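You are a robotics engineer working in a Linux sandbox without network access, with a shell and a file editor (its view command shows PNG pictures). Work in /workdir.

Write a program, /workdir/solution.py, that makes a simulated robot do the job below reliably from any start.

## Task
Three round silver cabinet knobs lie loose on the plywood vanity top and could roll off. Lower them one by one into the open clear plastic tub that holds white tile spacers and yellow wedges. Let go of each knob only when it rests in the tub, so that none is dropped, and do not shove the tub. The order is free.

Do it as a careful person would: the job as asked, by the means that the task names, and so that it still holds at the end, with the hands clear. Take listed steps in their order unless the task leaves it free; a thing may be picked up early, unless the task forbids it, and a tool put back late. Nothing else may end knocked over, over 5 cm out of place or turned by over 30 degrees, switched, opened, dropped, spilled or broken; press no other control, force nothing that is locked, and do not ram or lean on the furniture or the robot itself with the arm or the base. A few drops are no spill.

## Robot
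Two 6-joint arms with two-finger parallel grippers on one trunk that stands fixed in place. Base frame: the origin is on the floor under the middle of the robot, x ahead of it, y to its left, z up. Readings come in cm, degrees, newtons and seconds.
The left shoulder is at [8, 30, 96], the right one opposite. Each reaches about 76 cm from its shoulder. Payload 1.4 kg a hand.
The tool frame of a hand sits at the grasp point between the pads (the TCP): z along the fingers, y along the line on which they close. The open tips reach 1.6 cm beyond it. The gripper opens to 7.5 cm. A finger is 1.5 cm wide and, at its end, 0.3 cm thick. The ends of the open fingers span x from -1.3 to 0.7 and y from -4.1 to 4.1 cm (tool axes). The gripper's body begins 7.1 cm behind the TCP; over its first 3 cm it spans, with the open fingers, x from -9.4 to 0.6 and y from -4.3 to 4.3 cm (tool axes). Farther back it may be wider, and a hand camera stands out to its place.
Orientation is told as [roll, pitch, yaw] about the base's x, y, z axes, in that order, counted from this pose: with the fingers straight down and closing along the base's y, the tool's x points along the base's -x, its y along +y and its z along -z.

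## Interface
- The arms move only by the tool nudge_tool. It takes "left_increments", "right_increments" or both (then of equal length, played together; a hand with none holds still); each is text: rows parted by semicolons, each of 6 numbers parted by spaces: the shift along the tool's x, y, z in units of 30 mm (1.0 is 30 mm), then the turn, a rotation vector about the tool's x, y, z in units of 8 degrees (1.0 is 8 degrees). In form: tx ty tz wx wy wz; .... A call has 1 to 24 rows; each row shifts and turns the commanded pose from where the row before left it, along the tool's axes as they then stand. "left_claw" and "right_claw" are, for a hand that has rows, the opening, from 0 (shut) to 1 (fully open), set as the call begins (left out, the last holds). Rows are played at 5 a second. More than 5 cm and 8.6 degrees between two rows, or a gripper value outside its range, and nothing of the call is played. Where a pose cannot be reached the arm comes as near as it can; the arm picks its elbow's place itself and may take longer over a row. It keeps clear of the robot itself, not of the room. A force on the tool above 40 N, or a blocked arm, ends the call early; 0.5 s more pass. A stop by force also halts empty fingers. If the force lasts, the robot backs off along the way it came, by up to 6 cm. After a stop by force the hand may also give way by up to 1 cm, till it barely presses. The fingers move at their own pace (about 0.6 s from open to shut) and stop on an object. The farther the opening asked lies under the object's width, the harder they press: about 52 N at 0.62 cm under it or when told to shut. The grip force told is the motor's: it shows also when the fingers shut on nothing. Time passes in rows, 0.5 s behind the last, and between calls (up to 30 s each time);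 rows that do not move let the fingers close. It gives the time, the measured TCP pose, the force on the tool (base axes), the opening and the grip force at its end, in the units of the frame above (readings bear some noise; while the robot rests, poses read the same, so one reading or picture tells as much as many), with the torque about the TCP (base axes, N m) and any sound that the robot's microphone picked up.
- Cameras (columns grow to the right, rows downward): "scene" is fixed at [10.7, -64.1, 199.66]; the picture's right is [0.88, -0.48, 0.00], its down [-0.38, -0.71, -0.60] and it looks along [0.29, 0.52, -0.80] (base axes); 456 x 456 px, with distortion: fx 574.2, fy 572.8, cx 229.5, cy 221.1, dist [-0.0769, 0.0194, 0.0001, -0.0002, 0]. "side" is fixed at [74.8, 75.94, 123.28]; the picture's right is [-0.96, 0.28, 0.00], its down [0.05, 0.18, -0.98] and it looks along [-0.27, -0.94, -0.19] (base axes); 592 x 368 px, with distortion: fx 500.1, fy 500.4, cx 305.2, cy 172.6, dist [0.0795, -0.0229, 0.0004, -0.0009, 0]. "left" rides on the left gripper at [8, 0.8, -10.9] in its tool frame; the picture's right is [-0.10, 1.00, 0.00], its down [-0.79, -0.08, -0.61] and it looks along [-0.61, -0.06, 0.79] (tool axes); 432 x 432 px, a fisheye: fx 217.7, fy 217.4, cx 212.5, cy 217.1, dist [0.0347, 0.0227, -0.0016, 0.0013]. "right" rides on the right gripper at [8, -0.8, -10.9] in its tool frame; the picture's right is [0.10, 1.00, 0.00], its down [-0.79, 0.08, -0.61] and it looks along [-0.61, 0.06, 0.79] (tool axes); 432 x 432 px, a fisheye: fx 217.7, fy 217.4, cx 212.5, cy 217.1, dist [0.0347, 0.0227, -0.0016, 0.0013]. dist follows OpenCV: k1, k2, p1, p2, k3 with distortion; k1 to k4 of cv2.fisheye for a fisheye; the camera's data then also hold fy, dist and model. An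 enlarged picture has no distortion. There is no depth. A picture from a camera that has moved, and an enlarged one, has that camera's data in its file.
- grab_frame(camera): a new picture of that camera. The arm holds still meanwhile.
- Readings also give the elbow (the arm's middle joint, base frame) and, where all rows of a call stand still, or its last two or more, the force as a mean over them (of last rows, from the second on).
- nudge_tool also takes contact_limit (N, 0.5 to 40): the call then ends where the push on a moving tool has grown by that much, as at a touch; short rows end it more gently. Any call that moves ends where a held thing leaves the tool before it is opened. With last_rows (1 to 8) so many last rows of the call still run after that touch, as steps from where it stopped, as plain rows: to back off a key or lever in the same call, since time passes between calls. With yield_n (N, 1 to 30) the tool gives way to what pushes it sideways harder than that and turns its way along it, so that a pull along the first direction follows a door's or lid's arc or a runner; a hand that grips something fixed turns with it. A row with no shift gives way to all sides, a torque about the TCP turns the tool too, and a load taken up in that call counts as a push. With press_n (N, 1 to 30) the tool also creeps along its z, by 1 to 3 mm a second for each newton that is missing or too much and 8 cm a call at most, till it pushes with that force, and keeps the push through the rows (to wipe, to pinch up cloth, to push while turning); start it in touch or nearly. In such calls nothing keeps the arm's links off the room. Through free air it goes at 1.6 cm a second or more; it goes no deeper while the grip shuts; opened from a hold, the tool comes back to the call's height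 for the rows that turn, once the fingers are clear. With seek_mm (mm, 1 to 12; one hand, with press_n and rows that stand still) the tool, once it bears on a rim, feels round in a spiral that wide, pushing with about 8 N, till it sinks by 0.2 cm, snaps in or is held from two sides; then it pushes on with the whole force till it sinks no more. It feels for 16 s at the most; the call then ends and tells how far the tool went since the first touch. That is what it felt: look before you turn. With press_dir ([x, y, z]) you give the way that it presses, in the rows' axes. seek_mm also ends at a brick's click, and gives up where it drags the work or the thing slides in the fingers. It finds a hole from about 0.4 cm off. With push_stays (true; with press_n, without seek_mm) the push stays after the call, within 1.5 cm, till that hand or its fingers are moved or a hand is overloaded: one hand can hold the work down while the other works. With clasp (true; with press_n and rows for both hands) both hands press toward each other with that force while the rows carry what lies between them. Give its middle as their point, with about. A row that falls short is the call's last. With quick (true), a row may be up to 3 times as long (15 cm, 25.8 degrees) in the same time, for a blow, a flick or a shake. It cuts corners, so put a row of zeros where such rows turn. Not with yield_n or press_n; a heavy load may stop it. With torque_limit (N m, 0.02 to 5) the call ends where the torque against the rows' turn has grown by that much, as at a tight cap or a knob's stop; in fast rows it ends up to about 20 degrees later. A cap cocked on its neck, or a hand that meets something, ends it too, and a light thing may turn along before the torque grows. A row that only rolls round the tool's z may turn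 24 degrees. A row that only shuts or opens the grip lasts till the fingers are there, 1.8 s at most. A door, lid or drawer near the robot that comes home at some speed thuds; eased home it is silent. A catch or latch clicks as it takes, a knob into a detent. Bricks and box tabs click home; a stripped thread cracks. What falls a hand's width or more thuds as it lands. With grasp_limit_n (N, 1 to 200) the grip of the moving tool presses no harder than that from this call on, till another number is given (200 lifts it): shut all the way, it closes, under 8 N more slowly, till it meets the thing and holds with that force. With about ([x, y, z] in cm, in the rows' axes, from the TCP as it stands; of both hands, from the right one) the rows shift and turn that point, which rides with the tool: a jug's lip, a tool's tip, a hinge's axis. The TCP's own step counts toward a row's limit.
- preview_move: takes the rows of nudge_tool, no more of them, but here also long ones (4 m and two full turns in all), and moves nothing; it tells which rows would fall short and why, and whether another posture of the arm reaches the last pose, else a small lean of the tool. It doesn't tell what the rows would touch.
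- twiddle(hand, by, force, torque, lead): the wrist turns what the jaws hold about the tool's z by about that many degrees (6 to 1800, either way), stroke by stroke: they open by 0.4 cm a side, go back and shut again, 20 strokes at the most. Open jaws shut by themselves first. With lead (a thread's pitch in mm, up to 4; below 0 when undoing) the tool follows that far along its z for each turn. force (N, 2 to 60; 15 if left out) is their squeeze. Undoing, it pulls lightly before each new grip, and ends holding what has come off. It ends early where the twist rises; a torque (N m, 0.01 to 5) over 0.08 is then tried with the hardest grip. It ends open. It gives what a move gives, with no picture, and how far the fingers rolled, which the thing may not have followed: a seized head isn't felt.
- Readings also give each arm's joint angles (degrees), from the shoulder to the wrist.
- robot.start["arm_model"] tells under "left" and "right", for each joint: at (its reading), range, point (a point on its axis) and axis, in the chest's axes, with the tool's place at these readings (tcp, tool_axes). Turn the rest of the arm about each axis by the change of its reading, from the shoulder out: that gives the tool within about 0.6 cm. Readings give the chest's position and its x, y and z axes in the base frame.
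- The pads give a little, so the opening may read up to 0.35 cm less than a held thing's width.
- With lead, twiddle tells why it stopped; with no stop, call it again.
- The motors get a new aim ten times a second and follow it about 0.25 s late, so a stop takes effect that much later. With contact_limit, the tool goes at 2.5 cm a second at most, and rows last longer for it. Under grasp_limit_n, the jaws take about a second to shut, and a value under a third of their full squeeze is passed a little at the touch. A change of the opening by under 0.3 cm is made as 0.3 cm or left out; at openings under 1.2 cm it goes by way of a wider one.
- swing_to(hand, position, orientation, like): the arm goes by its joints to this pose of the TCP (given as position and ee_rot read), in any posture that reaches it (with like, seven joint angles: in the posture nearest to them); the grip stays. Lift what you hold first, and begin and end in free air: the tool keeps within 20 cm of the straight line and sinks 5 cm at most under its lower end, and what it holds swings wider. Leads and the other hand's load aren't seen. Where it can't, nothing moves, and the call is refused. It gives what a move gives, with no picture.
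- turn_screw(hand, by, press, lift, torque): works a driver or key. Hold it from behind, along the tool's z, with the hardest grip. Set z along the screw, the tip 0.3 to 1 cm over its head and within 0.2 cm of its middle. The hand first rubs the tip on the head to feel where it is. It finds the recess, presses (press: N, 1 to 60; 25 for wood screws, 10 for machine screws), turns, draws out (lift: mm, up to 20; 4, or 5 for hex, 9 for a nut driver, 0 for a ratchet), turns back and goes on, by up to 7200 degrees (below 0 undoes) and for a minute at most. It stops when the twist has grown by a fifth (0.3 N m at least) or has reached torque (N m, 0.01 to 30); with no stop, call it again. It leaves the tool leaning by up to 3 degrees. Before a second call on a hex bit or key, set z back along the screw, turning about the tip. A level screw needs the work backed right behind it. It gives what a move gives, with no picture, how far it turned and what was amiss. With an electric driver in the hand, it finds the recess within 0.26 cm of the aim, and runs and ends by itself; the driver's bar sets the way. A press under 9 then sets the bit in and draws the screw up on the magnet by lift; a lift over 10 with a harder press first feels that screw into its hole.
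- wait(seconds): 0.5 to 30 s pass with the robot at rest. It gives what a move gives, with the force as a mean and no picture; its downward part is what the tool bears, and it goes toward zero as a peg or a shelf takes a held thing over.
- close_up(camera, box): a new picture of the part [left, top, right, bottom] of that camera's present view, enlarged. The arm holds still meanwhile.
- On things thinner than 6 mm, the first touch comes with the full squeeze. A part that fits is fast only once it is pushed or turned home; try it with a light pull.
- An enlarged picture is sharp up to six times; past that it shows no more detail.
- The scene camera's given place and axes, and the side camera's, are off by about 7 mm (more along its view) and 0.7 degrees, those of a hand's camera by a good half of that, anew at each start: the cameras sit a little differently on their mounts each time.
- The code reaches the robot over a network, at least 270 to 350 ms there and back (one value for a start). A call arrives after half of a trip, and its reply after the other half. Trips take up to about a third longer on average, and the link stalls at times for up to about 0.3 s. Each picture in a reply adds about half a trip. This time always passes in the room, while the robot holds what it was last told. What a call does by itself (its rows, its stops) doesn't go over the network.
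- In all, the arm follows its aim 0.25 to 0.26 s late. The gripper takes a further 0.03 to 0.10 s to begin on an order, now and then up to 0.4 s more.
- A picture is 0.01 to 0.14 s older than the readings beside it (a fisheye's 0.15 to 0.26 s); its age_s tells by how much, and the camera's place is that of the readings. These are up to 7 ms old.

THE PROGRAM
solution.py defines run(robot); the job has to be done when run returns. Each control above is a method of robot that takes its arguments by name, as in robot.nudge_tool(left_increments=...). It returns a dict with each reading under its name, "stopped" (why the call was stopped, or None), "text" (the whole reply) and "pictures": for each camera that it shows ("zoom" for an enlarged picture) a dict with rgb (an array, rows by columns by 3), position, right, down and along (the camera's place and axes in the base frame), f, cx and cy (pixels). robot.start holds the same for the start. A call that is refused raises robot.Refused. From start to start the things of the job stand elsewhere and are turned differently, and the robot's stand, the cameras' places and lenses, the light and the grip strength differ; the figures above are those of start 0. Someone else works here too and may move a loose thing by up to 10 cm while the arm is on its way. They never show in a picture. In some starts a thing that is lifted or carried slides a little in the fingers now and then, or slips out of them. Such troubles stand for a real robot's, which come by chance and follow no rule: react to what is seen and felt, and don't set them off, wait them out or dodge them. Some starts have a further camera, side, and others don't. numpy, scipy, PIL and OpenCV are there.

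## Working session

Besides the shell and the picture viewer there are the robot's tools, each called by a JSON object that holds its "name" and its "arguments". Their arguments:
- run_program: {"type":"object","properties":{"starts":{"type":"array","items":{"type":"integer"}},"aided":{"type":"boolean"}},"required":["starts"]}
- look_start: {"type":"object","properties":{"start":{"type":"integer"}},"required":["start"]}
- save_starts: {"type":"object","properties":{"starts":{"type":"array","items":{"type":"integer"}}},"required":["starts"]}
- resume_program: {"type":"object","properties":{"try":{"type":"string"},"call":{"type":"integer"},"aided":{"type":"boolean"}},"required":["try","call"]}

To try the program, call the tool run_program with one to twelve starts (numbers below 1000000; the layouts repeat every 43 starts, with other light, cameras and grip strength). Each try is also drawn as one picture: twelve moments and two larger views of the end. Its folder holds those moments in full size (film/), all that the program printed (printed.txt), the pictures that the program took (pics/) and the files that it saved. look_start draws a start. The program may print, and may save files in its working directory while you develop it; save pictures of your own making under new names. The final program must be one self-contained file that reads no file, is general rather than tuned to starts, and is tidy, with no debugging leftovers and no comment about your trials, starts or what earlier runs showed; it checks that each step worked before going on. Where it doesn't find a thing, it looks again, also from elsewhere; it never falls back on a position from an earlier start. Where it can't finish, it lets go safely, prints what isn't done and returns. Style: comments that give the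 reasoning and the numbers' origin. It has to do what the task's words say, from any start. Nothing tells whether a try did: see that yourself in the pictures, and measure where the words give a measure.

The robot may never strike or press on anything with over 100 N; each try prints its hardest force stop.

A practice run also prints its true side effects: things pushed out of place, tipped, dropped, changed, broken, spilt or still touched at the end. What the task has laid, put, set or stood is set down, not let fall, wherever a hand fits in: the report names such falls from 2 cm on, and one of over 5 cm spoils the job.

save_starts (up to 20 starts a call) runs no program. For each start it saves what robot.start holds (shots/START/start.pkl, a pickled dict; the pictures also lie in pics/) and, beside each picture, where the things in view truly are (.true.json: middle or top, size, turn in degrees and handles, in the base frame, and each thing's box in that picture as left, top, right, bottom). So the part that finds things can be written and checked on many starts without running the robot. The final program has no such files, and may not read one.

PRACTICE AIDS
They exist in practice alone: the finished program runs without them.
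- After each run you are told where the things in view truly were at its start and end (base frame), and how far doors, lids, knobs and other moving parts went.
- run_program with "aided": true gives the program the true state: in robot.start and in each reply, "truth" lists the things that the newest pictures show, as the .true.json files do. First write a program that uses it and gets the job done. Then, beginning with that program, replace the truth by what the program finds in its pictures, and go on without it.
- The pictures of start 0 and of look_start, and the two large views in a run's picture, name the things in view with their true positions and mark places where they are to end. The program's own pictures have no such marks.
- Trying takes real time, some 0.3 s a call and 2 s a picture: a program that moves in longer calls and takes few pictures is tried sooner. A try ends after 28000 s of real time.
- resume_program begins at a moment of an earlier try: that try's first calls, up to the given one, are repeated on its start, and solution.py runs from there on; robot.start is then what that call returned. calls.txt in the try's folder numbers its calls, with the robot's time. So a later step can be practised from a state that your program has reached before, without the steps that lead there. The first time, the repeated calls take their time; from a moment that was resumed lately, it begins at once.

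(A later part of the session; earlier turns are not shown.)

```bash
cd /workdir; ls; cat mk.sh; wc -l src/*.py; cat src/a_head.py src/c_arm.py
```

```text
dev
final_v6.py
final_v7.py
mk.sh
pics
runs
shots
solution.py
src
src_v1
src_v2
src_v3
src_v4
src_v5
src_v6
src_v7
start0
v
#!/bin/sh
cd /workdir/src
if [ "$1" = final ]; then cat [a-e]_*.py | grep -v '^ *note('; else cat [a-e]_*.py z_dev.py; fi > ../solution.py
python -m pyflakes ../solution.py 2>/dev/null; python -c "import ast;ast.parse(open('/workdir/solution.py').read())"; wc -l ../solution.py
  164 src/a_head.py
  480 src/b_vision.py
  271 src/c_arm.py
  286 src/d_plan.py
  563 src/e_job.py
   38 src/z_dev.py
 1802 total
"""Lower three loose cabinet knobs, one by one, into the tub of tile spacers and wedges.

The scene camera says roughly where the knobs, the tub and the tall screw box are. A planner picks
the arm, the grip and the spot in the tub that leave the most room. The hand's own camera then
guides the fingers, because it sits on the hand and so shares the arm's errors. A knob is let go
only after the wrist has felt it touch down on the wedges, at the height where they lie.

Units: cm and degrees, in the robot's base frame.
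"""

import copy
import itertools
import math
from collections import namedtuple

import cv2
import numpy as np
from scipy.ndimage import maximum_filter
from scipy.sparse.csgraph import dijkstra
from scipy.spatial.transform import Rotation

UP = np.array([0.0, 0.0, 1.0])
SQUARE = np.eye(3)  # a frame's own axes
DOWN = np.diag([-1.0, 1.0, -1.0])  # the tool's axes at ee_rot = 0
TIP = np.array([0.7, 0.0, 1.6])  # from the TCP to between the fingers' lowest corners: a hand's pose is told there
WIDEST = 7.5  # the gripper's full opening

KNOB_COUNT = 3
TOP = 89.6  # height of the vanity; the hand camera corrects the arm's idea of it at every knob
WORK_AREA = ((30.0, 80.0), (-45.0, 55.0))  # x and y of the part of the top that the arms can reach

# The things' measured shapes. A knob is a turned part: (radius, height) from its face to its stem.
KNOB_PROFILE = np.array([(1.35, 0), (1.58, 0.4), (1.38, 0.8), (0.595, 1.2), (0.595, 2.2), (0.79, 2.5)])
KNOB_MIDDLE = np.array([0.0, 0.0, 0.9])
KNOB_RIM = np.array([0.0, 0.0, 0.4])  # the middle of its widest ring
KNOB_WAIST = np.array([0.0, 0.0, 1.25])  # halfway between its flat ends
KNOB_WIDTH = 3.16
KNOB_SLANTS = (0, 110.6, 180)  # of its axis when it rests on its face, on its side and on its stem
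KNOB_RADIUS = 1.65  # of a ball about its middle that stands in for it as an obstacle
TUB_HALF = np.array([6.5, 7.25])  # inside the rim; x runs along the wedges
TUB_HEIGHT = 7.8
TUB_WALL = 0.25
TUB_LIP = 0.8  # width of the lip, wall included
TUB_DRAFT = 0.08  # the walls lean out by so much per cm
TUB_CORNER = 1.7  # radius
SPACER_TOP = 1.9  # the wedges lie on the spacers, this high over the vanity
WEDGE_HALF = np.array([4.5, 0.95])
WEDGE_ENDS = (0.25, 1.4)  # thickness at the thin and at the thick end
WEDGES = ((-0.45, -4.82, 0), (0.37, -2.4, 178), (0.0, 0.0, -2), (-0.37, 2.4, 180), (-0.25, 4.8, 1))  # x, y, turn
BOX_HALF = np.array([5.2, 4.3])  # the screw box's green lid
BOX_HEIGHT = 17.6


# ---------------------------------------------------------------------------------------- geometry


def unit(v):
    return v / np.linalg.norm(v, axis=-1, keepdims=True)


def dot(a, b):
    return np.sum(a * b, axis=-1)


def turned(order, *angles):
    """Rotation matrices for turns about the named moving axes; the angles may be arrays."""
    angles = np.stack(np.broadcast_arrays(*angles), axis=-1)
    rotations = Rotation.from_euler(order, angles.reshape(-1, len(order)), degrees=True)
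    return rotations.as_matrix().reshape(angles.shape[:-1] + (3, 3))


def spun(rotation_vector):
    return Rotation.from_rotvec(rotation_vector).as_matrix()


def aimed(heading, tilt):
    """A hand's axes when its fingers lean from straight down by the tilt, towards the heading."""
    return turned("ZY", heading, -tilt) @ DOWN


def heading_of(axes):
    """The level direction in which a hand's fingers lean."""
    return unit(axes[..., 2] * [1, 1, 0])


def limited(v, length):
    return v * min(1.0, length / (np.linalg.norm(v) + 1e-9))


def bearing(v):
    return math.degrees(math.atan2(v[1], v[0]))


def combinations(*values):
    """Every combination of the values, as one flat array for each argument."""
    return [a.ravel() for a in np.meshgrid(*values, indexing="ij")]


def rounded_rectangle(xy, half, radius):
    """Signed distance from a rectangle with round corners; negative inside."""
    d = np.abs(xy) - (half - radius)
    x, y = d[..., 0], d[..., 1]
    return np.hypot(np.maximum(x, 0), np.maximum(y, 0)) + np.minimum(np.maximum(x, y), 0) - radius


def way_out(distance, point, wanted):
    """The shortest shift that takes the point at least so far from a thing, given as its distance function."""
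    here = distance(point)
    return max(wanted - here, 0) * unit(distance(point + 0.01 * SQUARE) - here)


class Pose:
    """A place and the axes there, as columns; or a whole array of them."""

    def __init__(self, at, axes):
        self.at, self.axes = np.asarray(at, float), np.asarray(axes, float)

    @staticmethod
    def standing(x, y, turn=0.0):
        return Pose([x, y, TOP], turned("Z", turn))

    @staticmethod
    def stack(poses):
        return Pose([p.at for p in poses], [p.axes for p in poses])

    def __len__(self):
        return len(self.at)

    def __getitem__(self, index):
        return Pose(self.at[index], self.axes[index])

    def __matmul__(self, other):
        return Pose(self.at + (self.axes @ other.at[..., None])[..., 0], self.axes @ other.axes)

    def inverse(self):
        return Pose(-self.at @ self.axes, self.axes.T)

    def moved(self, shift):
        return Pose(self.at + shift, self.axes)

    def turned_about(self, pivot, rotation):
        return Pose(pivot + rotation @ (self.at - pivot), rotation @ self.axes)

    def place(self, points):
        """Own coordinates to outer ones."""
        if np.ndim(points) == 1:
            return self.at + self.axes @ points
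        return self.at[..., None, :] + points @ np.swapaxes(self.axes, -1, -2)

    def local(self, points):
        """Outer coordinates to own ones."""
        return (points - self.at) @ self.axes

    def towards(self, other, share):
        turn = Rotation.from_matrix(other.axes @ np.swapaxes(self.axes, -1, -2)).as_rotvec()
        return Pose(self.at + share * (other.at - self.at), spun(share * turn) @ self.axes)

    def angle_to(self, other):
        return np.degrees(np.arccos(np.clip((np.sum(self.axes * other.axes, axis=(-2, -1)) - 1) / 2, -1, 1)))

    def line_to(self, other, step, turn_step):
        """Evenly spaced poses from this one to the other, both included."""
        count = max(np.linalg.norm(other.at - self.at) / step, self.angle_to(other) / turn_step, 1)
        return self.towards(other, np.linspace(0, 1, math.ceil(count) + 1)[:, None])


# ---------------------------------------------------------------------------------------- arms

SOFT_GRIP = 14  # N; if the pads miss the rim, a hard squeeze would shoot the knob away
FIRM_GRIP = 38  # N; the pads' corners alone hold the rim, so a jolt must not move it
SCENE_DOUBT = 3.5  # the scene camera's 7 mm and 0.7 degrees, some 130 cm away, plus the arm's own error
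ARM_DOUBT = 1.5  # how far the arm's error changes from one posture to another
JOINT_MARGIN = 4  # degrees kept from the joints' stops
REACH_MARGIN = 0.5  # kept from full stretch, for the corrections that are still to come


class Setback(Exception):
    """A step did not work out; the job goes on from a fresh look."""


class Linkage:
    """An arm's joints in closed form: a turret, three hinges in one plane, a sideways swing and a roll."""

    JOINTS = [0, 1, 3, 4, 5, 6]  # the third of the seven that are told never moves

    def __init__(self, model, chest):
        axis, point = np.array(model["axis"]), np.array(model["point"]) + chest
        hand = Pose(chest + model["tcp"], np.transpose(model["tool_axes"])) @ Pose(TIP, SQUARE)
        wrist = point[6] + axis[6] * ((point[5] - point[6]) @ axis[6])
        ahead = np.cross(axis[1], UP)
        self.base = point[0]
        self.shoulder = (point[1] - self.base) @ ahead, point[1][2]
        self.lengths = np.linalg.norm(np.diff([point[1], point[3], point[4], wrist], axis=0), axis=1)
        self.wrist = hand.local(wrist)
        self.limits = np.array(model["range"])[self.JOINTS].T + [[JOINT_MARGIN], [-JOINT_MARGIN]]
        swing_sign = -(axis[5] @ ahead) * (hand.axes[:, 0] @ ahead)
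        self.signs = np.sign([axis[0] @ UP, 1, 1, 1, swing_sign, axis[6] @ hand.axes[:, 2]])
        self.zero = np.zeros(6)
        self.zero = np.array(model["at"])[self.JOINTS] - self.solve(Pose.stack([hand]))[0][0]

    def solve(self, hands):
        """For each pose: the joint angles, the reach to spare, and points along the forearm and wrist."""
        wrist = hands.place(self.wrist)
        x, y, z = np.moveaxis(hands.axes, -1, 0)
        ahead = unit((wrist - self.base) * [1, 1, 0])
        across = np.cross(UP, ahead)

        def along(pitch):
            return ahead * np.sin(pitch)[:, None] + UP * np.cos(pitch)[:, None]

        upper, fore, last = self.lengths
        pitch = np.arctan2(dot(z, ahead), z[:, 2]) % (2 * np.pi)
        link = along(pitch)
        hinge = wrist - last * link
        out, up = dot(hinge - self.base, ahead) - self.shoulder[0], hinge[:, 2] - self.shoulder[1]
        span = np.hypot(out, up)
        bend = np.arccos(np.clip((span**2 - upper**2 - fore**2) / (2 * upper * fore), -1, 1))
        lift = np.arctan2(out, up) - np.arctan2(fore * np.sin(bend), upper + fore * np.cos(bend))
        swing_axis = np.cross(across, link)
        swing = np.arcsin(np.clip(dot(z, across), -1, 1))
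        roll = np.arctan2(-dot(y, swing_axis), dot(x, swing_axis))
        angles = np.c_[np.arctan2(ahead[:, 1], ahead[:, 0]), lift, bend, pitch - lift - bend, swing, roll]
        points = [hinge - back * along(lift + bend) for back in (0, 4, 8, 12, 16)]
        points += [wrist - 4 * link, wrist - 6 * swing_axis, wrist - 6 * swing_axis - 3 * link]
        return np.degrees(angles) * self.signs + self.zero, upper + fore - span, np.stack(points, axis=1)

    def raised(self, hands, lift):
        """The poses lifted by the shoulder alone. Near full stretch a truly upright path would swing
        three joints by degrees for each centimetre, and their unequal lags make the hand jump."""
        ahead = unit((hands.place(self.wrist) - self.base) * [1, 1, 0])
        pivot = (self.base + self.shoulder[0] * ahead) * [1, 1, 0] + self.shoulder[1] * UP
        out, up = dot(hands.at - pivot, ahead), hands.at[..., 2] - self.shoulder[1]
        angle = np.arcsin(np.clip((up + lift) / np.hypot(out, up), -1, 1)) - np.arctan2(up, out)
        return Pose(pivot, spun(np.cross(ahead, UP) * angle[..., None])) @ hands.moved(-pivot)

    def within_stretch(self, hands):
        """The poses, leaning by up to 4 degrees more where the arm would else be too short."""
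        axes = hands.axes.copy()
        for _ in range(8):
            short = self.solve(Pose(hands.at, axes))[1] < 0.15
            axes[short] = axes[short] @ turned("Y", -0.5)
        return Pose(hands.at, axes)


def hand_balls(opening, held=None):
    """The hand and its load as rows of x, y, z and radius, from the robot's description and pictures."""
    z = np.linspace(0, -8.7, 13)
    near = np.interp(-z, [0, 2.9, 6.1, 8.7], [0, 0.25, 0.9, -0.1])
    far = np.interp(-z, [0, 4.1, 6.6], [-1.12, -4.9, -9.7])
    inner = np.full_like(z, opening / 2)
    outer = inner + np.interp(-z, [0, 2, 6.6], [0.3, 0.57, 2.2])
    edges = ((near, inner), (near, outer), (far, outer))
    fingers = [np.c_[x, side * y, z, 0 * z] for side in (1, -1) for x, y in edges]
    corners = list(itertools.product([-0.1], [-4.3, 0, 4.3], [-8.7, -9.7, -10.7, -11.7], [0]))
    body = list(itertools.product([-8.7, -5.2, -1.7], [-2.9, 0, 2.9], [-10.2], [1.6]))
    motor = [(-5.1, 0, z, 3) for z in (-12.6, -15.1, -17.6)]
    camera = [(x, 0, -13.7, 0.8) for x in (-0.7, 0.8, 2.3, 3.8, 5.3)] + [(7.7, y, -12.9, 1.6) for y in (-0.8, 0.8)]
    load = [] if held is None else [[*held.place(KNOB_MIDDLE), KNOB_RADIUS]]
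    return np.vstack(fingers + [corners, body, motor, camera] + load)


class Camera:
    """One of the robot's cameras, as it stands."""

    def __init__(self, robot, name):
        self.robot, self.name = robot, name
        self.lens = robot.start["pictures"][name]

    def take(self, shot):
        return View(shot())

    def whole_view(self):
        return View(self.lens)

    def look(self):
        return self.take(lambda: self.robot.grab_frame(camera=self.name)["pictures"][self.name])

    def close_up(self, point, radius):
        """An enlarged picture of what lies within the radius of the point."""
        view = self.whole_view()
        half = min(radius * view.scale(point), view.size.min() / 2 - 1)
        middle = np.clip(view.project(point), half, view.size - half)
        box = [int(edge) for edge in (*(middle - half), *(middle + half))]
        return self.take(lambda: self.robot.close_up(camera=self.name, box=box)["pictures"]["zoom"])


class Arm(Camera):
    """An arm with its hand camera. Its poses are the motors' readings, corrected by what it has seen."""

    def __init__(self, robot, name):
        super().__init__(robot, name)
        self.linkage = Linkage(robot.start["arm_model"][name], np.array(robot.start["chest position"]))
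        self.offset, self.twist, self.doubt = np.zeros(3), SQUARE, SCENE_DOUBT
        self.read(robot.start)
        self.command = self.reading
        self.told_mount = self.mount = self.reading.inverse() @ View(self.lens).pose
        self.held = None  # the pose in the hand of the knob that it grips
        # At the gate the hand is drawn back from the vanity; at home it is out of the scene camera's way too.
        self.gate, self.home = self.outstretched(15, 23, 6.5, 5), self.outstretched(60, 24, 6.5, 5)

    def outstretched(self, outwards, length, height, tilt):
        heading = outwards * np.sign(self.linkage.base[1])
        x, y, _ = self.linkage.base + turned("Z", heading) @ [length, 0, 0]
        return Pose([x, y, TOP + height], aimed(heading, tilt))

    def read(self, reply):
        axes = Rotation.from_euler("xyz", reply[f"{self.name}_ee_rot"], degrees=True).as_matrix() @ DOWN
        self.reading = Pose(reply[f"{self.name}_position"] + axes @ TIP, axes)
        self.width = reply[f"{self.name}_gripper_width"]

    @property
    def hand(self):
        return Pose(self.reading.at + self.offset, self.reading.axes @ self.twist)

    @property
    def lead(self):
        """How far the command runs ahead of the soft joints."""
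        return self.command.at - self.reading.at

    def as_read(self, hands):
        return Pose(hands.at - self.offset, hands.axes @ self.twist.T)

    def reaches(self, hands, margin=REACH_MARGIN):
        angles, spare, _ = self.linkage.solve(self.as_read(hands))
        low, high = self.linkage.limits
        off_own_arm = np.linalg.norm((hands.at - self.linkage.base)[:, :2], axis=1) > 19
        return off_own_arm & (spare > margin) & np.all((angles > low) & (angles < high), axis=1)

    def balls(self, hands, shape):
        """Middles and radii of balls that cover the hand, given as its shape, and the forearm."""
        links = self.linkage.solve(self.as_read(hands))[2] + self.offset
        return np.hstack([hands.place(shape[:, :3]), links]), np.r_[shape[:, 3], [4.0] * links.shape[1]]

    def play(self, rows, **options):
        text = "; ".join(" ".join(f"{value:.5f}" for value in row) for row in rows)
        try:
            reply = self.robot.nudge_tool(**{f"{self.name}_increments": text}, **options)
        except self.robot.Refused as refusal:
            self.command = self.reading
            raise Setback(f"a move of the {self.name} arm was refused: {refusal}") from refusal
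        self.read(reply)
        cut_short = reply["stopped"] or ("out of reach" in reply["text"] and "out of reach")
        if cut_short:
            self.command = self.reading
        # A knob is 1.6 cm wide at the least, and the pads give 0.35.
        if self.held is not None and (self.width < 0.9 or "left the tool" in str(cut_short)):
            self.held = None
            raise Setback("a knob slipped out of the fingers")
        if cut_short:
            raise Setback(f"the {self.name} arm stopped: {cut_short}")

    def drive(self, command, step, **options):
        """Lead the command along a line, by a step and 4 degrees a row at most.

        Near full stretch a step swings the elbow so far that the joints' unequal lags would take the
        hand off the line, so there the rows are shorter: 2 degrees of the elbow count as a centimetre."""
        fine = self.linkage.within_stretch(self.command.line_to(command, step / 8, 4 / 8))
        bends = np.abs(np.diff(self.linkage.solve(fine)[0][:, 2]))
        progress = np.r_[0, np.cumsum(np.maximum(bends / (2 * step), 1 / 8))]
        line = fine[np.unique(np.searchsorted(progress, np.linspace(0, progress[-1], math.ceil(progress[-1]) + 1)))]
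        tcp = Pose.stack([self.command, *line[1:]]) @ Pose(-TIP, SQUARE)
        back = np.swapaxes(tcp.axes[:-1], 1, 2)
        shifts = (back @ np.diff(tcp.at, axis=0)[..., None])[..., 0]
        turns = Rotation.from_matrix(back @ tcp.axes[1:]).as_rotvec(degrees=True)
        self.command = line[-1]
        for rows in np.array_split(np.c_[shifts / 3, turns / 8], math.ceil(len(turns) / 24)):
            self.play(rows, **options)

    def move(self, hand, step=1.0):
        """The command keeps its lead: upwards against the sag, and on short ways against friction too."""
        short = np.linalg.norm((hand.at - self.hand.at)[:2]) < 3
        command = self.as_read(hand).moved(short * self.lead * [1, 1, 0])
        self.drive(self.linkage.raised(command, max(self.lead[2], 0)), step)

    def shift(self, change):
        self.drive(self.linkage.raised(self.command.moved(change * [1, 1, 0]), change[2]), 0.5)

    def settle(self, point, tolerance):
        """The soft joints stop short of the command, so lead it on until the hand is at the point."""
        for _ in range(5):
            error = point - self.hand.at
            # More than 2.5 cm of lead is no longer friction and sag: something is in the way.
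            if np.linalg.norm(error) < tolerance or np.linalg.norm(self.lead + 0.8 * error) > 2.5:
                break
            self.shift(0.8 * error)

    def open(self, width, rise=0.0):
        """The fingers open at once; the arm lags, so it rises only after they have let go."""
        self.held = None
        self.drive(self.linkage.raised(self.command, rise), 1.0, **{f"{self.name}_claw": width / WIDEST})

    def shut(self, force):
        self.play(np.zeros((3, 6)), grasp_limit_n=force, **{f"{self.name}_claw": 0.0})

    def take(self, shot):
        """A picture is up to 0.26 s older than its camera's place, so it counts only once the arm rests."""
        for _ in range(4):
            picture, before = shot(), self.reading
            self.reading = View(picture).pose @ self.told_mount.inverse()
            if np.linalg.norm(self.reading.at - before.at) < 0.15:
                break
        return View(picture, self.hand @ self.mount)

    def whole_view(self):
        return View(self.lens, self.hand @ self.mount)

    def find_fingers(self):
        """Measure the camera's place against the open fingertips; it is told up to 2 cm wrong."""
        shape = FingerShape(self.close_up(self.hand.place(FingerShape.middle), 5.5))
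        fingers = shape.search([self.hand], 1.4, np.arange(0.88, 1.13, 0.02))[0]
        fingers, quality = shape.fit(fingers, (0.15, 0.1, 0.08), shift=1, tilt=0.01, turn=0.01)
        if quality < 0.4:  # 0.6 with all edges in sight, 0.15 by chance
            return False
        self.mount = fingers.inverse() @ shape.view.pose
        return True

    def learn(self, seen, expected=None):
        """Correct the hand's pose by a thing that rests on the vanity, and give the thing's own pose.

        The thing's height tells the hand's. If it stands, its slant tells the hand's slant. If it is
        expected at a place, the difference is put down to the hand, as far as that is in doubt; but
        a much greater one means that the thing has been moved."""
        if stands(seen):
            upright = spun(0.8 * np.cross(seen.axes[:, 2], UP))  # a part of it is the fit's own noise
            seen = seen.turned_about(self.hand.at, upright)
            self.twist = self.reading.axes.T @ upright @ self.hand.axes
        thing = resting(seen)
        change = UP * (thing.at - seen.at)
        if expected is not None:
            aside = (expected.place(KNOB_MIDDLE) - thing.place(KNOB_MIDDLE)) * [1, 1, 0]
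            if np.linalg.norm(aside) < self.doubt + 1:
                aside = limited(aside, self.doubt)
                thing, change, self.doubt = thing.moved(aside), change + aside, 0.0
        self.offset = self.offset + change
        return thing
```

```bash
cd /workdir; cat src/d_plan.py src/z_dev.py
```

```text
# ---------------------------------------------------------------------------------------- planning

PICK_OPENING = 4.6  # 0.7 cm to spare on either side of a knob's head
PICK_HOVER = 6.0  # from this high the hand camera sees a knob well, and the fingers clear it by 3.5 cm
PICK_TILT = 40  # about what it takes to reach into the tub, so that the knob lands nearly level
RELEASE_OPENING = 3.8  # no wider, to keep off the tub's walls and the other knobs
RIM_HOVER = 3.0  # a knob crosses the tub's rim so high: the stretched arm sags by up to 1.4 cm
DIP = 3.0  # while it is drawn back, the joints' friction and lag let a hand sink so far below its line
KNOB_SPACING = 3.7  # between knobs in the tub: a head's width and a finger
BERTH = 2.7  # so far from the tub's lip and the box a knob can be lifted with a centimetre to spare
ROOMY = 2.5  # more clearance than this is worth nothing more
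TIGHT = 0.1  # and less than this is no way to go
STROKE = 3.0  # a pushed knob stays on the pad for so long

Stance = namedtuple("Stance", "opening pose")
Task = namedtuple("Task", "arm knob stance taker")  # with a taker, the arm only slides the knob to where that gets it
Plan = namedtuple("Plan", "hand hover score way strokes", defaults=(None, 0))


class Room:
    """What the hands have to keep clear of. The cloth and the mask are too low and far back to matter."""

    def __init__(self):
        self.tub = self.box = None
        self.loose = []  # knobs on the vanity
        self.stowed = []  # knobs in the tub, in its frame

    def inside_tub(self, points):
        """How far the points lie within the rim, seen from above."""
        if self.tub is None:
            return np.full(np.shape(points)[:-1], -np.inf)
        return -rounded_rectangle(self.tub.local(points)[..., :2], TUB_HALF, TUB_CORNER)

    def off_tub(self, points):
        return -self.inside_tub(points) - TUB_LIP

    def off_box(self, points):
        return rounded_rectangle(self.box.local(points)[..., :2], BOX_HALF, 0.5)

    def berth(self, point):
        """The shift that takes a point beside the tub or the box to where a hand can go straight up."""
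        if self.tub is None or self.inside_tub(point) > 0:
            return np.zeros(3)
        return way_out(self.off_tub, point, BERTH) + way_out(self.off_box, point, BERTH)

    def around(self, knob):
        """The room as it is taken to be when that knob is fetched.

        A knob that touches a wall leaves the fingers next to no room, and the errors of measurement
        would often leave none. So walls count as at least half a centimetre off the knob."""
        room, middle = copy.copy(self), knob.place(KNOB_WAIST)
        room.loose = [other for other in self.loose if other is not knob]
        wanted = KNOB_WIDTH / 2 + 0.5
        overhang = TUB_LIP - TUB_WALL + TUB_DRAFT * (TUB_HEIGHT - 1)
        room.tub = self.tub.moved(-way_out(self.off_tub, middle, wanted - overhang))
        room.box = self.box.moved(-way_out(self.off_box, middle, wanted))
        return room

    def clearance(self, arm, hands, shape):
        """For each pose, the smallest gap between the arm and anything else."""
        points, radii = arm.balls(hands, shape)
        height = points[..., 2] - TOP
        inside = self.inside_tub(points) - TUB_DRAFT * np.maximum(TUB_HEIGHT - height, 0)
        thickness = np.interp(TUB_HEIGHT - height - radii, [1, 2.5], [TUB_LIP, TUB_WALL])
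        # Down among the spacers the tub is solid.
        off_wall = np.maximum(np.where(height < SPACER_TOP / 2, -np.inf, inside), -inside - thickness)
        gaps = np.where(radii > 0, height, np.inf)  # the fingers are meant to come down to the top
        for aside, top in ((off_wall, TUB_HEIGHT), (self.off_box(points), BOX_HEIGHT)):
            gaps = np.minimum(gaps, np.hypot(np.maximum(aside, 0), np.maximum(height - top, 0)))
        # Brushing a knob does less harm than touching the tub or the box, so 1.2 cm less will do.
        for knob in self.loose + [self.tub @ knob for knob in self.stowed]:
            gaps = np.minimum(gaps, np.linalg.norm(points - knob.place(KNOB_MIDDLE), axis=-1) - KNOB_RADIUS + 1.2)
        return np.min(gaps - radii, axis=1)


def rate_descents(arm, room, hands, lift, shape, aside=0.0):
    """For each pose a hover above it, and the worth of the clearance on the way down; -inf if there is none."""
    hovers = arm.linkage.raised(hands, lift).moved(aside)
    usable = arm.reaches(hands) & arm.reaches(hovers)
    gaps = np.where(usable, ROOMY, -np.inf)
    for share in (0, 0.3, 0.65, 1):
        usable &= gaps > TIGHT
        if usable.any():
            on_the_way = hands[usable].towards(hovers[usable], share)
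            gaps[usable] = np.minimum(gaps[usable], room.clearance(arm, on_the_way, shape))
    # The hand's place is known to about 0.4 cm, so the first 0.7 cm of clearance count double.
    return hovers, np.where(gaps > TIGHT, np.minimum(gaps, 2 * gaps - 0.7), -np.inf)


def endwise(knob, axes=SQUARE):
    """Whether hands with these axes close more along the knob's axis than across it."""
    return np.abs(axes[..., 1] @ knob.axes[:, 2]) > 0.66


def grip_point(knob, axes=SQUARE):
    """Where the pads take a knob: across its rim, or by its two flat ends. Anywhere else it tapers, and slips."""
    return np.where(endwise(knob, axes)[..., None], knob.place(KNOB_WAIST), knob.place(KNOB_RIM))


def grip_pose(knob, axes):
    """The hand with the knob between its pads. The tips go down to the vanity, or 1 cm under the grip.

    Seen from the side a finger ends in a square corner; the knob goes to the middle of its width."""
    point = grip_point(knob, axes)
    depth = np.minimum(point[..., 2:] - TOP, 1.0)
    ahead = np.clip(depth / np.tan(2 * np.arccos(-axes[..., 2:, 2])), -0.3, 0.3)
    return Pose(point - depth * UP - ahead * heading_of(axes), axes)


def rake_pose(knob, axes):
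    """The hand with its nearly shut fingers just beyond a standing knob's neck, like a fork.

    Narrow and high up, they need 0.6 cm less room on either side than for a grip."""
    return Pose(knob.at + 1.3 * UP + 1.4 * heading_of(axes), axes)


GRIP = Stance(PICK_OPENING, grip_pose)
RAKE = Stance(2.0, rake_pose)


def plan_pick(arm, room, knob):
    """The best way for the arm to come down on a knob."""
    turn, tilt = combinations(np.arange(-90, 91, 7.5), np.arange(10, 56, 2.5))
    hands = grip_pose(knob, aimed(bearing(knob.at - arm.linkage.base) + turn, tilt))
    aside = room.berth(knob.place(KNOB_WAIST))
    hovers, gaps = rate_descents(arm, room.around(knob), hands, PICK_HOVER, hand_balls(PICK_OPENING), aside)
    # Closing askew on a lying knob would spin it away.
    across = np.abs(hands.axes[:, :, 1] @ knob.axes[:, 2])
    along = np.abs(np.cross(hands.axes[:, :, 1], UP) @ knob.axes[:, 2])
    scores = gaps - 0.005 * np.abs(turn) - 0.015 * np.abs(tilt - PICK_TILT) - 6 * np.minimum(across, along) ** 2
    best = scores.argmax()
    return Plan(hands[best], hovers[best], scores[best])


def plan_lookout(arm, room, hover, backs):
    """A pose at one of these distances behind the hover, where the doubt in the hand's place can do no harm."""
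    back, lift, turn = combinations(backs, [0, 3, 6], [0, -40, 40])
    away = turned("Z", turn) @ -heading_of(hover.axes)
    poses = Pose(hover.at + back[:, None] * away + np.outer(lift, UP), np.tile(hover.axes, (len(back), 1, 1)))
    gaps = room.clearance(arm, poses, hand_balls(arm.width, arm.held))
    enough = np.minimum(gaps, max(arm.doubt, ARM_DOUBT) + 0.7)
    return poses[np.argmax(np.where(arm.reaches(poses), enough, -np.inf))]


def plan_slide(arm, room, knob, stance, taker):
    """How the arm can slide a knob along the vanity to where the taker gets it.

    It rakes the knob back out of a tight spot, or pushes it over to the other arm with the flat of a finger."""
    if stance is RAKE:
        direction, turn_step, shape = [-1, 0, 0], 2.5, hand_balls(stance.opening)
    else:  # the knob lies against one finger, so the hand is half a centimetre off centre
        direction, turn_step, shape = [0, np.sign(taker.linkage.base[1]), 0], 15, hand_balls(stance.opening + 1)
    rest = room.around(knob)
    # The front edge is not seen, but the box stands back from it, so its middle marks safe ground.
    nearest = min(knob.at[0] - 1, room.box.at[0] - 2)
    best = Plan(None, None, -np.inf)
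    tilts = np.arange(15, 53, 2.5)
    for heading in sorted(np.arange(-45, 46, turn_step), key=abs):
        way, axes = turned("Z", heading) @ direction, aimed(heading, tilts)
        costs = 0.005 * np.abs(tilts - PICK_TILT)
        hands = stance.pose(knob, axes)
        hovers, gaps = rate_descents(arm, rest, hands, PICK_HOVER, shape, room.berth(knob.place(KNOB_WAIST)))
        for strokes in range(1, 7):
            shift, bound = strokes * STROKE * way, np.max(gaps - costs) - 0.1 * strokes
            if knob.at[0] + shift[0] < nearest or bound <= best.score:
                break
            gaps = np.minimum(gaps, rate_descents(arm, rest, hands.moved(shift), PICK_HOVER, shape)[1])
            # The knob may stop a centimetre short.
            scores = np.minimum(gaps - costs, plan_pick(taker, rest, knob.moved(shift - way)).score) - 0.1 * strokes
            if scores.max() > best.score:
                chosen = np.argmax(gaps - costs)
                best = Plan(hands[chosen], hovers[chosen], scores.max(), way, strokes)
    return best


def plan_task(room, task):
    arm, knob, stance, taker = task
    return plan_pick(arm, room, knob) if taker is None else plan_slide(arm, room, knob, stance, taker)


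def support_height(spots):
    """How high a knob first touches at spots in the tub's frame: on the highest point under its head."""
    under = turned("Z", np.arange(0, 360, 30)) @ [KNOB_WIDTH / 2, 0, 0]
    return fill_height(spots[..., None, :] + under).max(axis=-1)


def unsteadiness(spots):
    """How much a knob would upset the loose wedges, as a cost in cm of clearance.

    Neighbours slope opposite ways, so the steps between them grow towards the ends. Over a thin end
    a knob pries the neighbours apart. On a thick end it stands flat, if it keeps off the edge; but
    that of the second wedge has spacers under one side only, and would roll over."""
    wedges = Pose.stack(wedge_poses())
    nearest = np.abs(spots[:, 1:2] - wedges.at[:, 1]).argmin(axis=1)
    along, across, _ = np.einsum("ni,nij->jn", spots - wedges.at[nearest], wedges.axes[nearest])
    return 0.35 * along**2 * ((along < 0) | (np.abs(across) > 0.5) | (nearest == 1))


# Spots on the wedges where a knob may be set down, in the tub's frame.
SPOTS = np.stack(combinations(np.arange(-3.75, 3.8, 0.75), np.arange(-4.8, 4.9, 0.8), [0.0]), axis=-1)
SPOTS[:, 2] = support_height(SPOTS)


def plan_drops(arm, room, held, spots):
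    """For each of the spots, the best way to set down a knob that is held so."""
    turn, tilt = combinations(np.arange(-50, 51, 10), np.arange(25, 68, 1.5))
    axes = aimed(bearing(room.tub.at - arm.linkage.base) + turn, tilt)
    knobs = Pose(np.zeros((len(axes), 3)), axes) @ held
    undersides = np.c_[knobs.place(KNOB_MIDDLE)[:, :2], lowest_point(knobs)]
    places = room.tub.place(spots)[:, None] - undersides
    hands = Pose(places.reshape(-1, 3), np.tile(axes, (len(spots), 1, 1)))
    lift = np.repeat(TUB_HEIGHT + RIM_HOVER - spots[:, 2], len(axes))
    hovers, gaps = rate_descents(arm, room, hands, lift, hand_balls(RELEASE_OPENING, held))
    # A knob that lands on an edge sinks flat when it is let go: the less of that, the better.
    slant = np.abs(np.degrees(np.arccos(np.clip(knobs.axes[:, 2, 2, None], -1, 1))) - KNOB_SLANTS).min(axis=1)
    # The last 1.5 cm of the arm's reach are the least steady.
    gaps -= 0.2 * np.clip(1.5 - arm.linkage.solve(arm.as_read(hands))[1], 0, 1)
    scores = gaps.reshape(len(spots), -1) - 0.003 * np.abs(turn) - 0.015 * slant - unsteadiness(spots)[:, None]
    for knob in room.stowed:
        scores -= crowding(spots, knob.place(KNOB_MIDDLE))[:, None]
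    best = np.arange(len(spots)) * len(axes) + scores.argmax(axis=1)
    return Plan(hands[best], hovers[best], scores.max(axis=1))


def crowding(one, other):
    return 1.5 * np.maximum(KNOB_SPACING - np.linalg.norm((one - other)[..., :2], axis=-1), 0)


def allot(ratings):
    """One of the SPOTS for each knob, given how each rates them, such that the worst off does best."""
    choices = combinations(*[np.argsort(-rating)[:60] for rating in ratings])
    scores = np.array([np.maximum(rating[spots], -9) for rating, spots in zip(ratings, choices)])
    worth = scores.min(axis=0) + 0.3 * scores.mean(axis=0)
    for one, other in itertools.combinations(choices, 2):
        worth -= crowding(SPOTS[one], SPOTS[other])
    return [spots[worth.argmax()] for spots in choices]


def plan_route(arm, room, goal):
    """Straight legs from the hand to the goal, by way of the gate or of poses above and behind the two."""
    start, shape = arm.hand, hand_balls(arm.width, arm.held)
    ends = Pose.stack([start, goal])
    lift, back, side, end = combinations([0, 2, 5, 9, 15], [0, 5, 10, 16, 22], [-6, 0, 6], [0, 1])
    outward = unit((ends.at - arm.linkage.base) * [1, 1, 0])[end]
    lift = lift + ends.at[:, 2].max() - ends.at[end, 2]
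    shifts = np.outer(lift, UP) - back[:, None] * outward + side[:, None] * np.cross(UP, outward)
    behind = Pose.stack([arm.gate, *ends[end].moved(shifts)])
    # Lifting by the shoulder alone takes no more reach than the end itself, however little that has to spare.
    lift, end = combinations([3, 6, 9, 12, 16, 22], [0, 1])
    above = arm.linkage.raised(ends[end], lift)
    vias = Pose.stack([*behind[arm.reaches(behind)], *above[arm.reaches(above, -1)]])
    usable = room.clearance(arm, vias, shape) > 1
    if arm.held is not None:  # a knob is not carried out over the floor
        usable &= vias.at[:, 0] > ends.at[:, 0].min() - 1
    nodes = Pose.stack([start, goal, *vias[usable]])
    wanted = 1.5 + max(arm.doubt, ARM_DOUBT)
    least = min(0.3, room.clearance(arm, ends, shape).min() - 0.1)
    spare = min(0.0, arm.linkage.solve(arm.as_read(ends))[1].min()) - 0.2

    def surcharge(one, other):
        leg = nodes[one].line_to(nodes[other], 1.0, 4)
        gaps = room.clearance(arm, leg, shape)
        if gaps.min() < least or not arm.reaches(leg, spare)[1:].all():
            return np.inf
        stretch = np.linalg.norm((leg.at - arm.linkage.base)[:, :2], axis=1)
        sunk = leg.moved(-np.outer(np.clip(stretch[0] - stretch, 0, DIP), UP))
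        return 2 * np.sum(np.maximum(wanted - np.minimum(gaps, room.clearance(arm, sunk, shape)), 0) ** 2)

    # Legs are costed by length and turn first, and for clearance only once the best route uses them.
    costs = 3 + np.linalg.norm(nodes.at[:, None] - nodes.at, axis=-1) + 0.1 * nodes[:, None].angle_to(nodes)
    checked = set()
    while True:
        totals, following = dijkstra(costs, indices=1, return_predecessors=True)
        if not np.isfinite(totals[0]):
            raise Setback(f"the {arm.name} arm has no clear way")
        route = [0]
        while route[-1] != 1:
            route.append(following[route[-1]])
        fresh = set(zip(route, route[1:])) - checked
        if not fresh:
            return nodes[route[1:]]
        for one, other in fresh:
            costs[other, one] += surcharge(one, other)
        checked |= fresh


import pickle as _pickle, traceback as _tb, time as _time, builtins as _bi
np.set_printoptions(precision=2, suppress=True, linewidth=200)
_LOG = []
_TXT = open("notes.txt", "w")
def _say(*a): _bi.print(*a, file=_TXT, flush=True)
def print(*a): _say(">>", *a); _bi.print(*a)
def _fmt(a):
    if isinstance(a, Pose):
        z = a.axes[:, 2]
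        if z[2] > 0.9: return "<%s yaw%.0f ax%s>" % (a.at, bearing(a.axes[:, 0]), np.degrees(z[:2]).round(1))
        return "<%s h%.0f t%.1f>" % (a.at, bearing(z), math.degrees(math.acos(np.clip(-z[2], -1, 1))))
    if isinstance(a, (float, np.floating)): return "%.2f" % a
    return str(a)
def note(*args):
    _LOG.append(("note", args[0], [(a.at.copy(), a.axes.copy()) if isinstance(a, Pose) else a for a in args[1:]]))
    _say("   ", *map(_fmt, args))
class _Spy:
    def __init__(self, robot):
        self._r, self.start, self.Refused, self.n = robot, robot.start, robot.Refused, 0
        _LOG.append(("start", {}, robot.start))
    def __getattr__(self, name):
        def call(**kw):
            r = getattr(self._r, name)(**kw); self.n += 1
            _LOG.append((name, kw, r))
            if r.get("pictures") and "truth" in r:
                _say("#%d" % self.n, kw.get("camera"), [(t["name"][:3], t["centre"], t.get("tilt") if "knob" in t["name"] else t.get("yaw")) for t in r["truth"] if "knob" in t["name"] or "tub" in t["name"]])
            elif r.get("pictures"): _say("#%d" % self.n, kw.get("camera"))
            odd = [l for l in r["text"].split("\n") if not l.startswith(("left_", "right_", "chest", "clock", "left joints allow", "right joints allow")) and l.strip()]
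            if name == "nudge_tool" and (odd or r.get("stopped")): _say("#%d" % self.n, "TEXT", r.get("clock"), r.get("stopped"), odd)
            return r
        return call
_run = run
def run(robot):
    try: _run(_Spy(robot))
    except Exception: print("CRASH", _tb.format_exc())
    finally: _pickle.dump(_LOG, open("log.pkl", "wb"))
```

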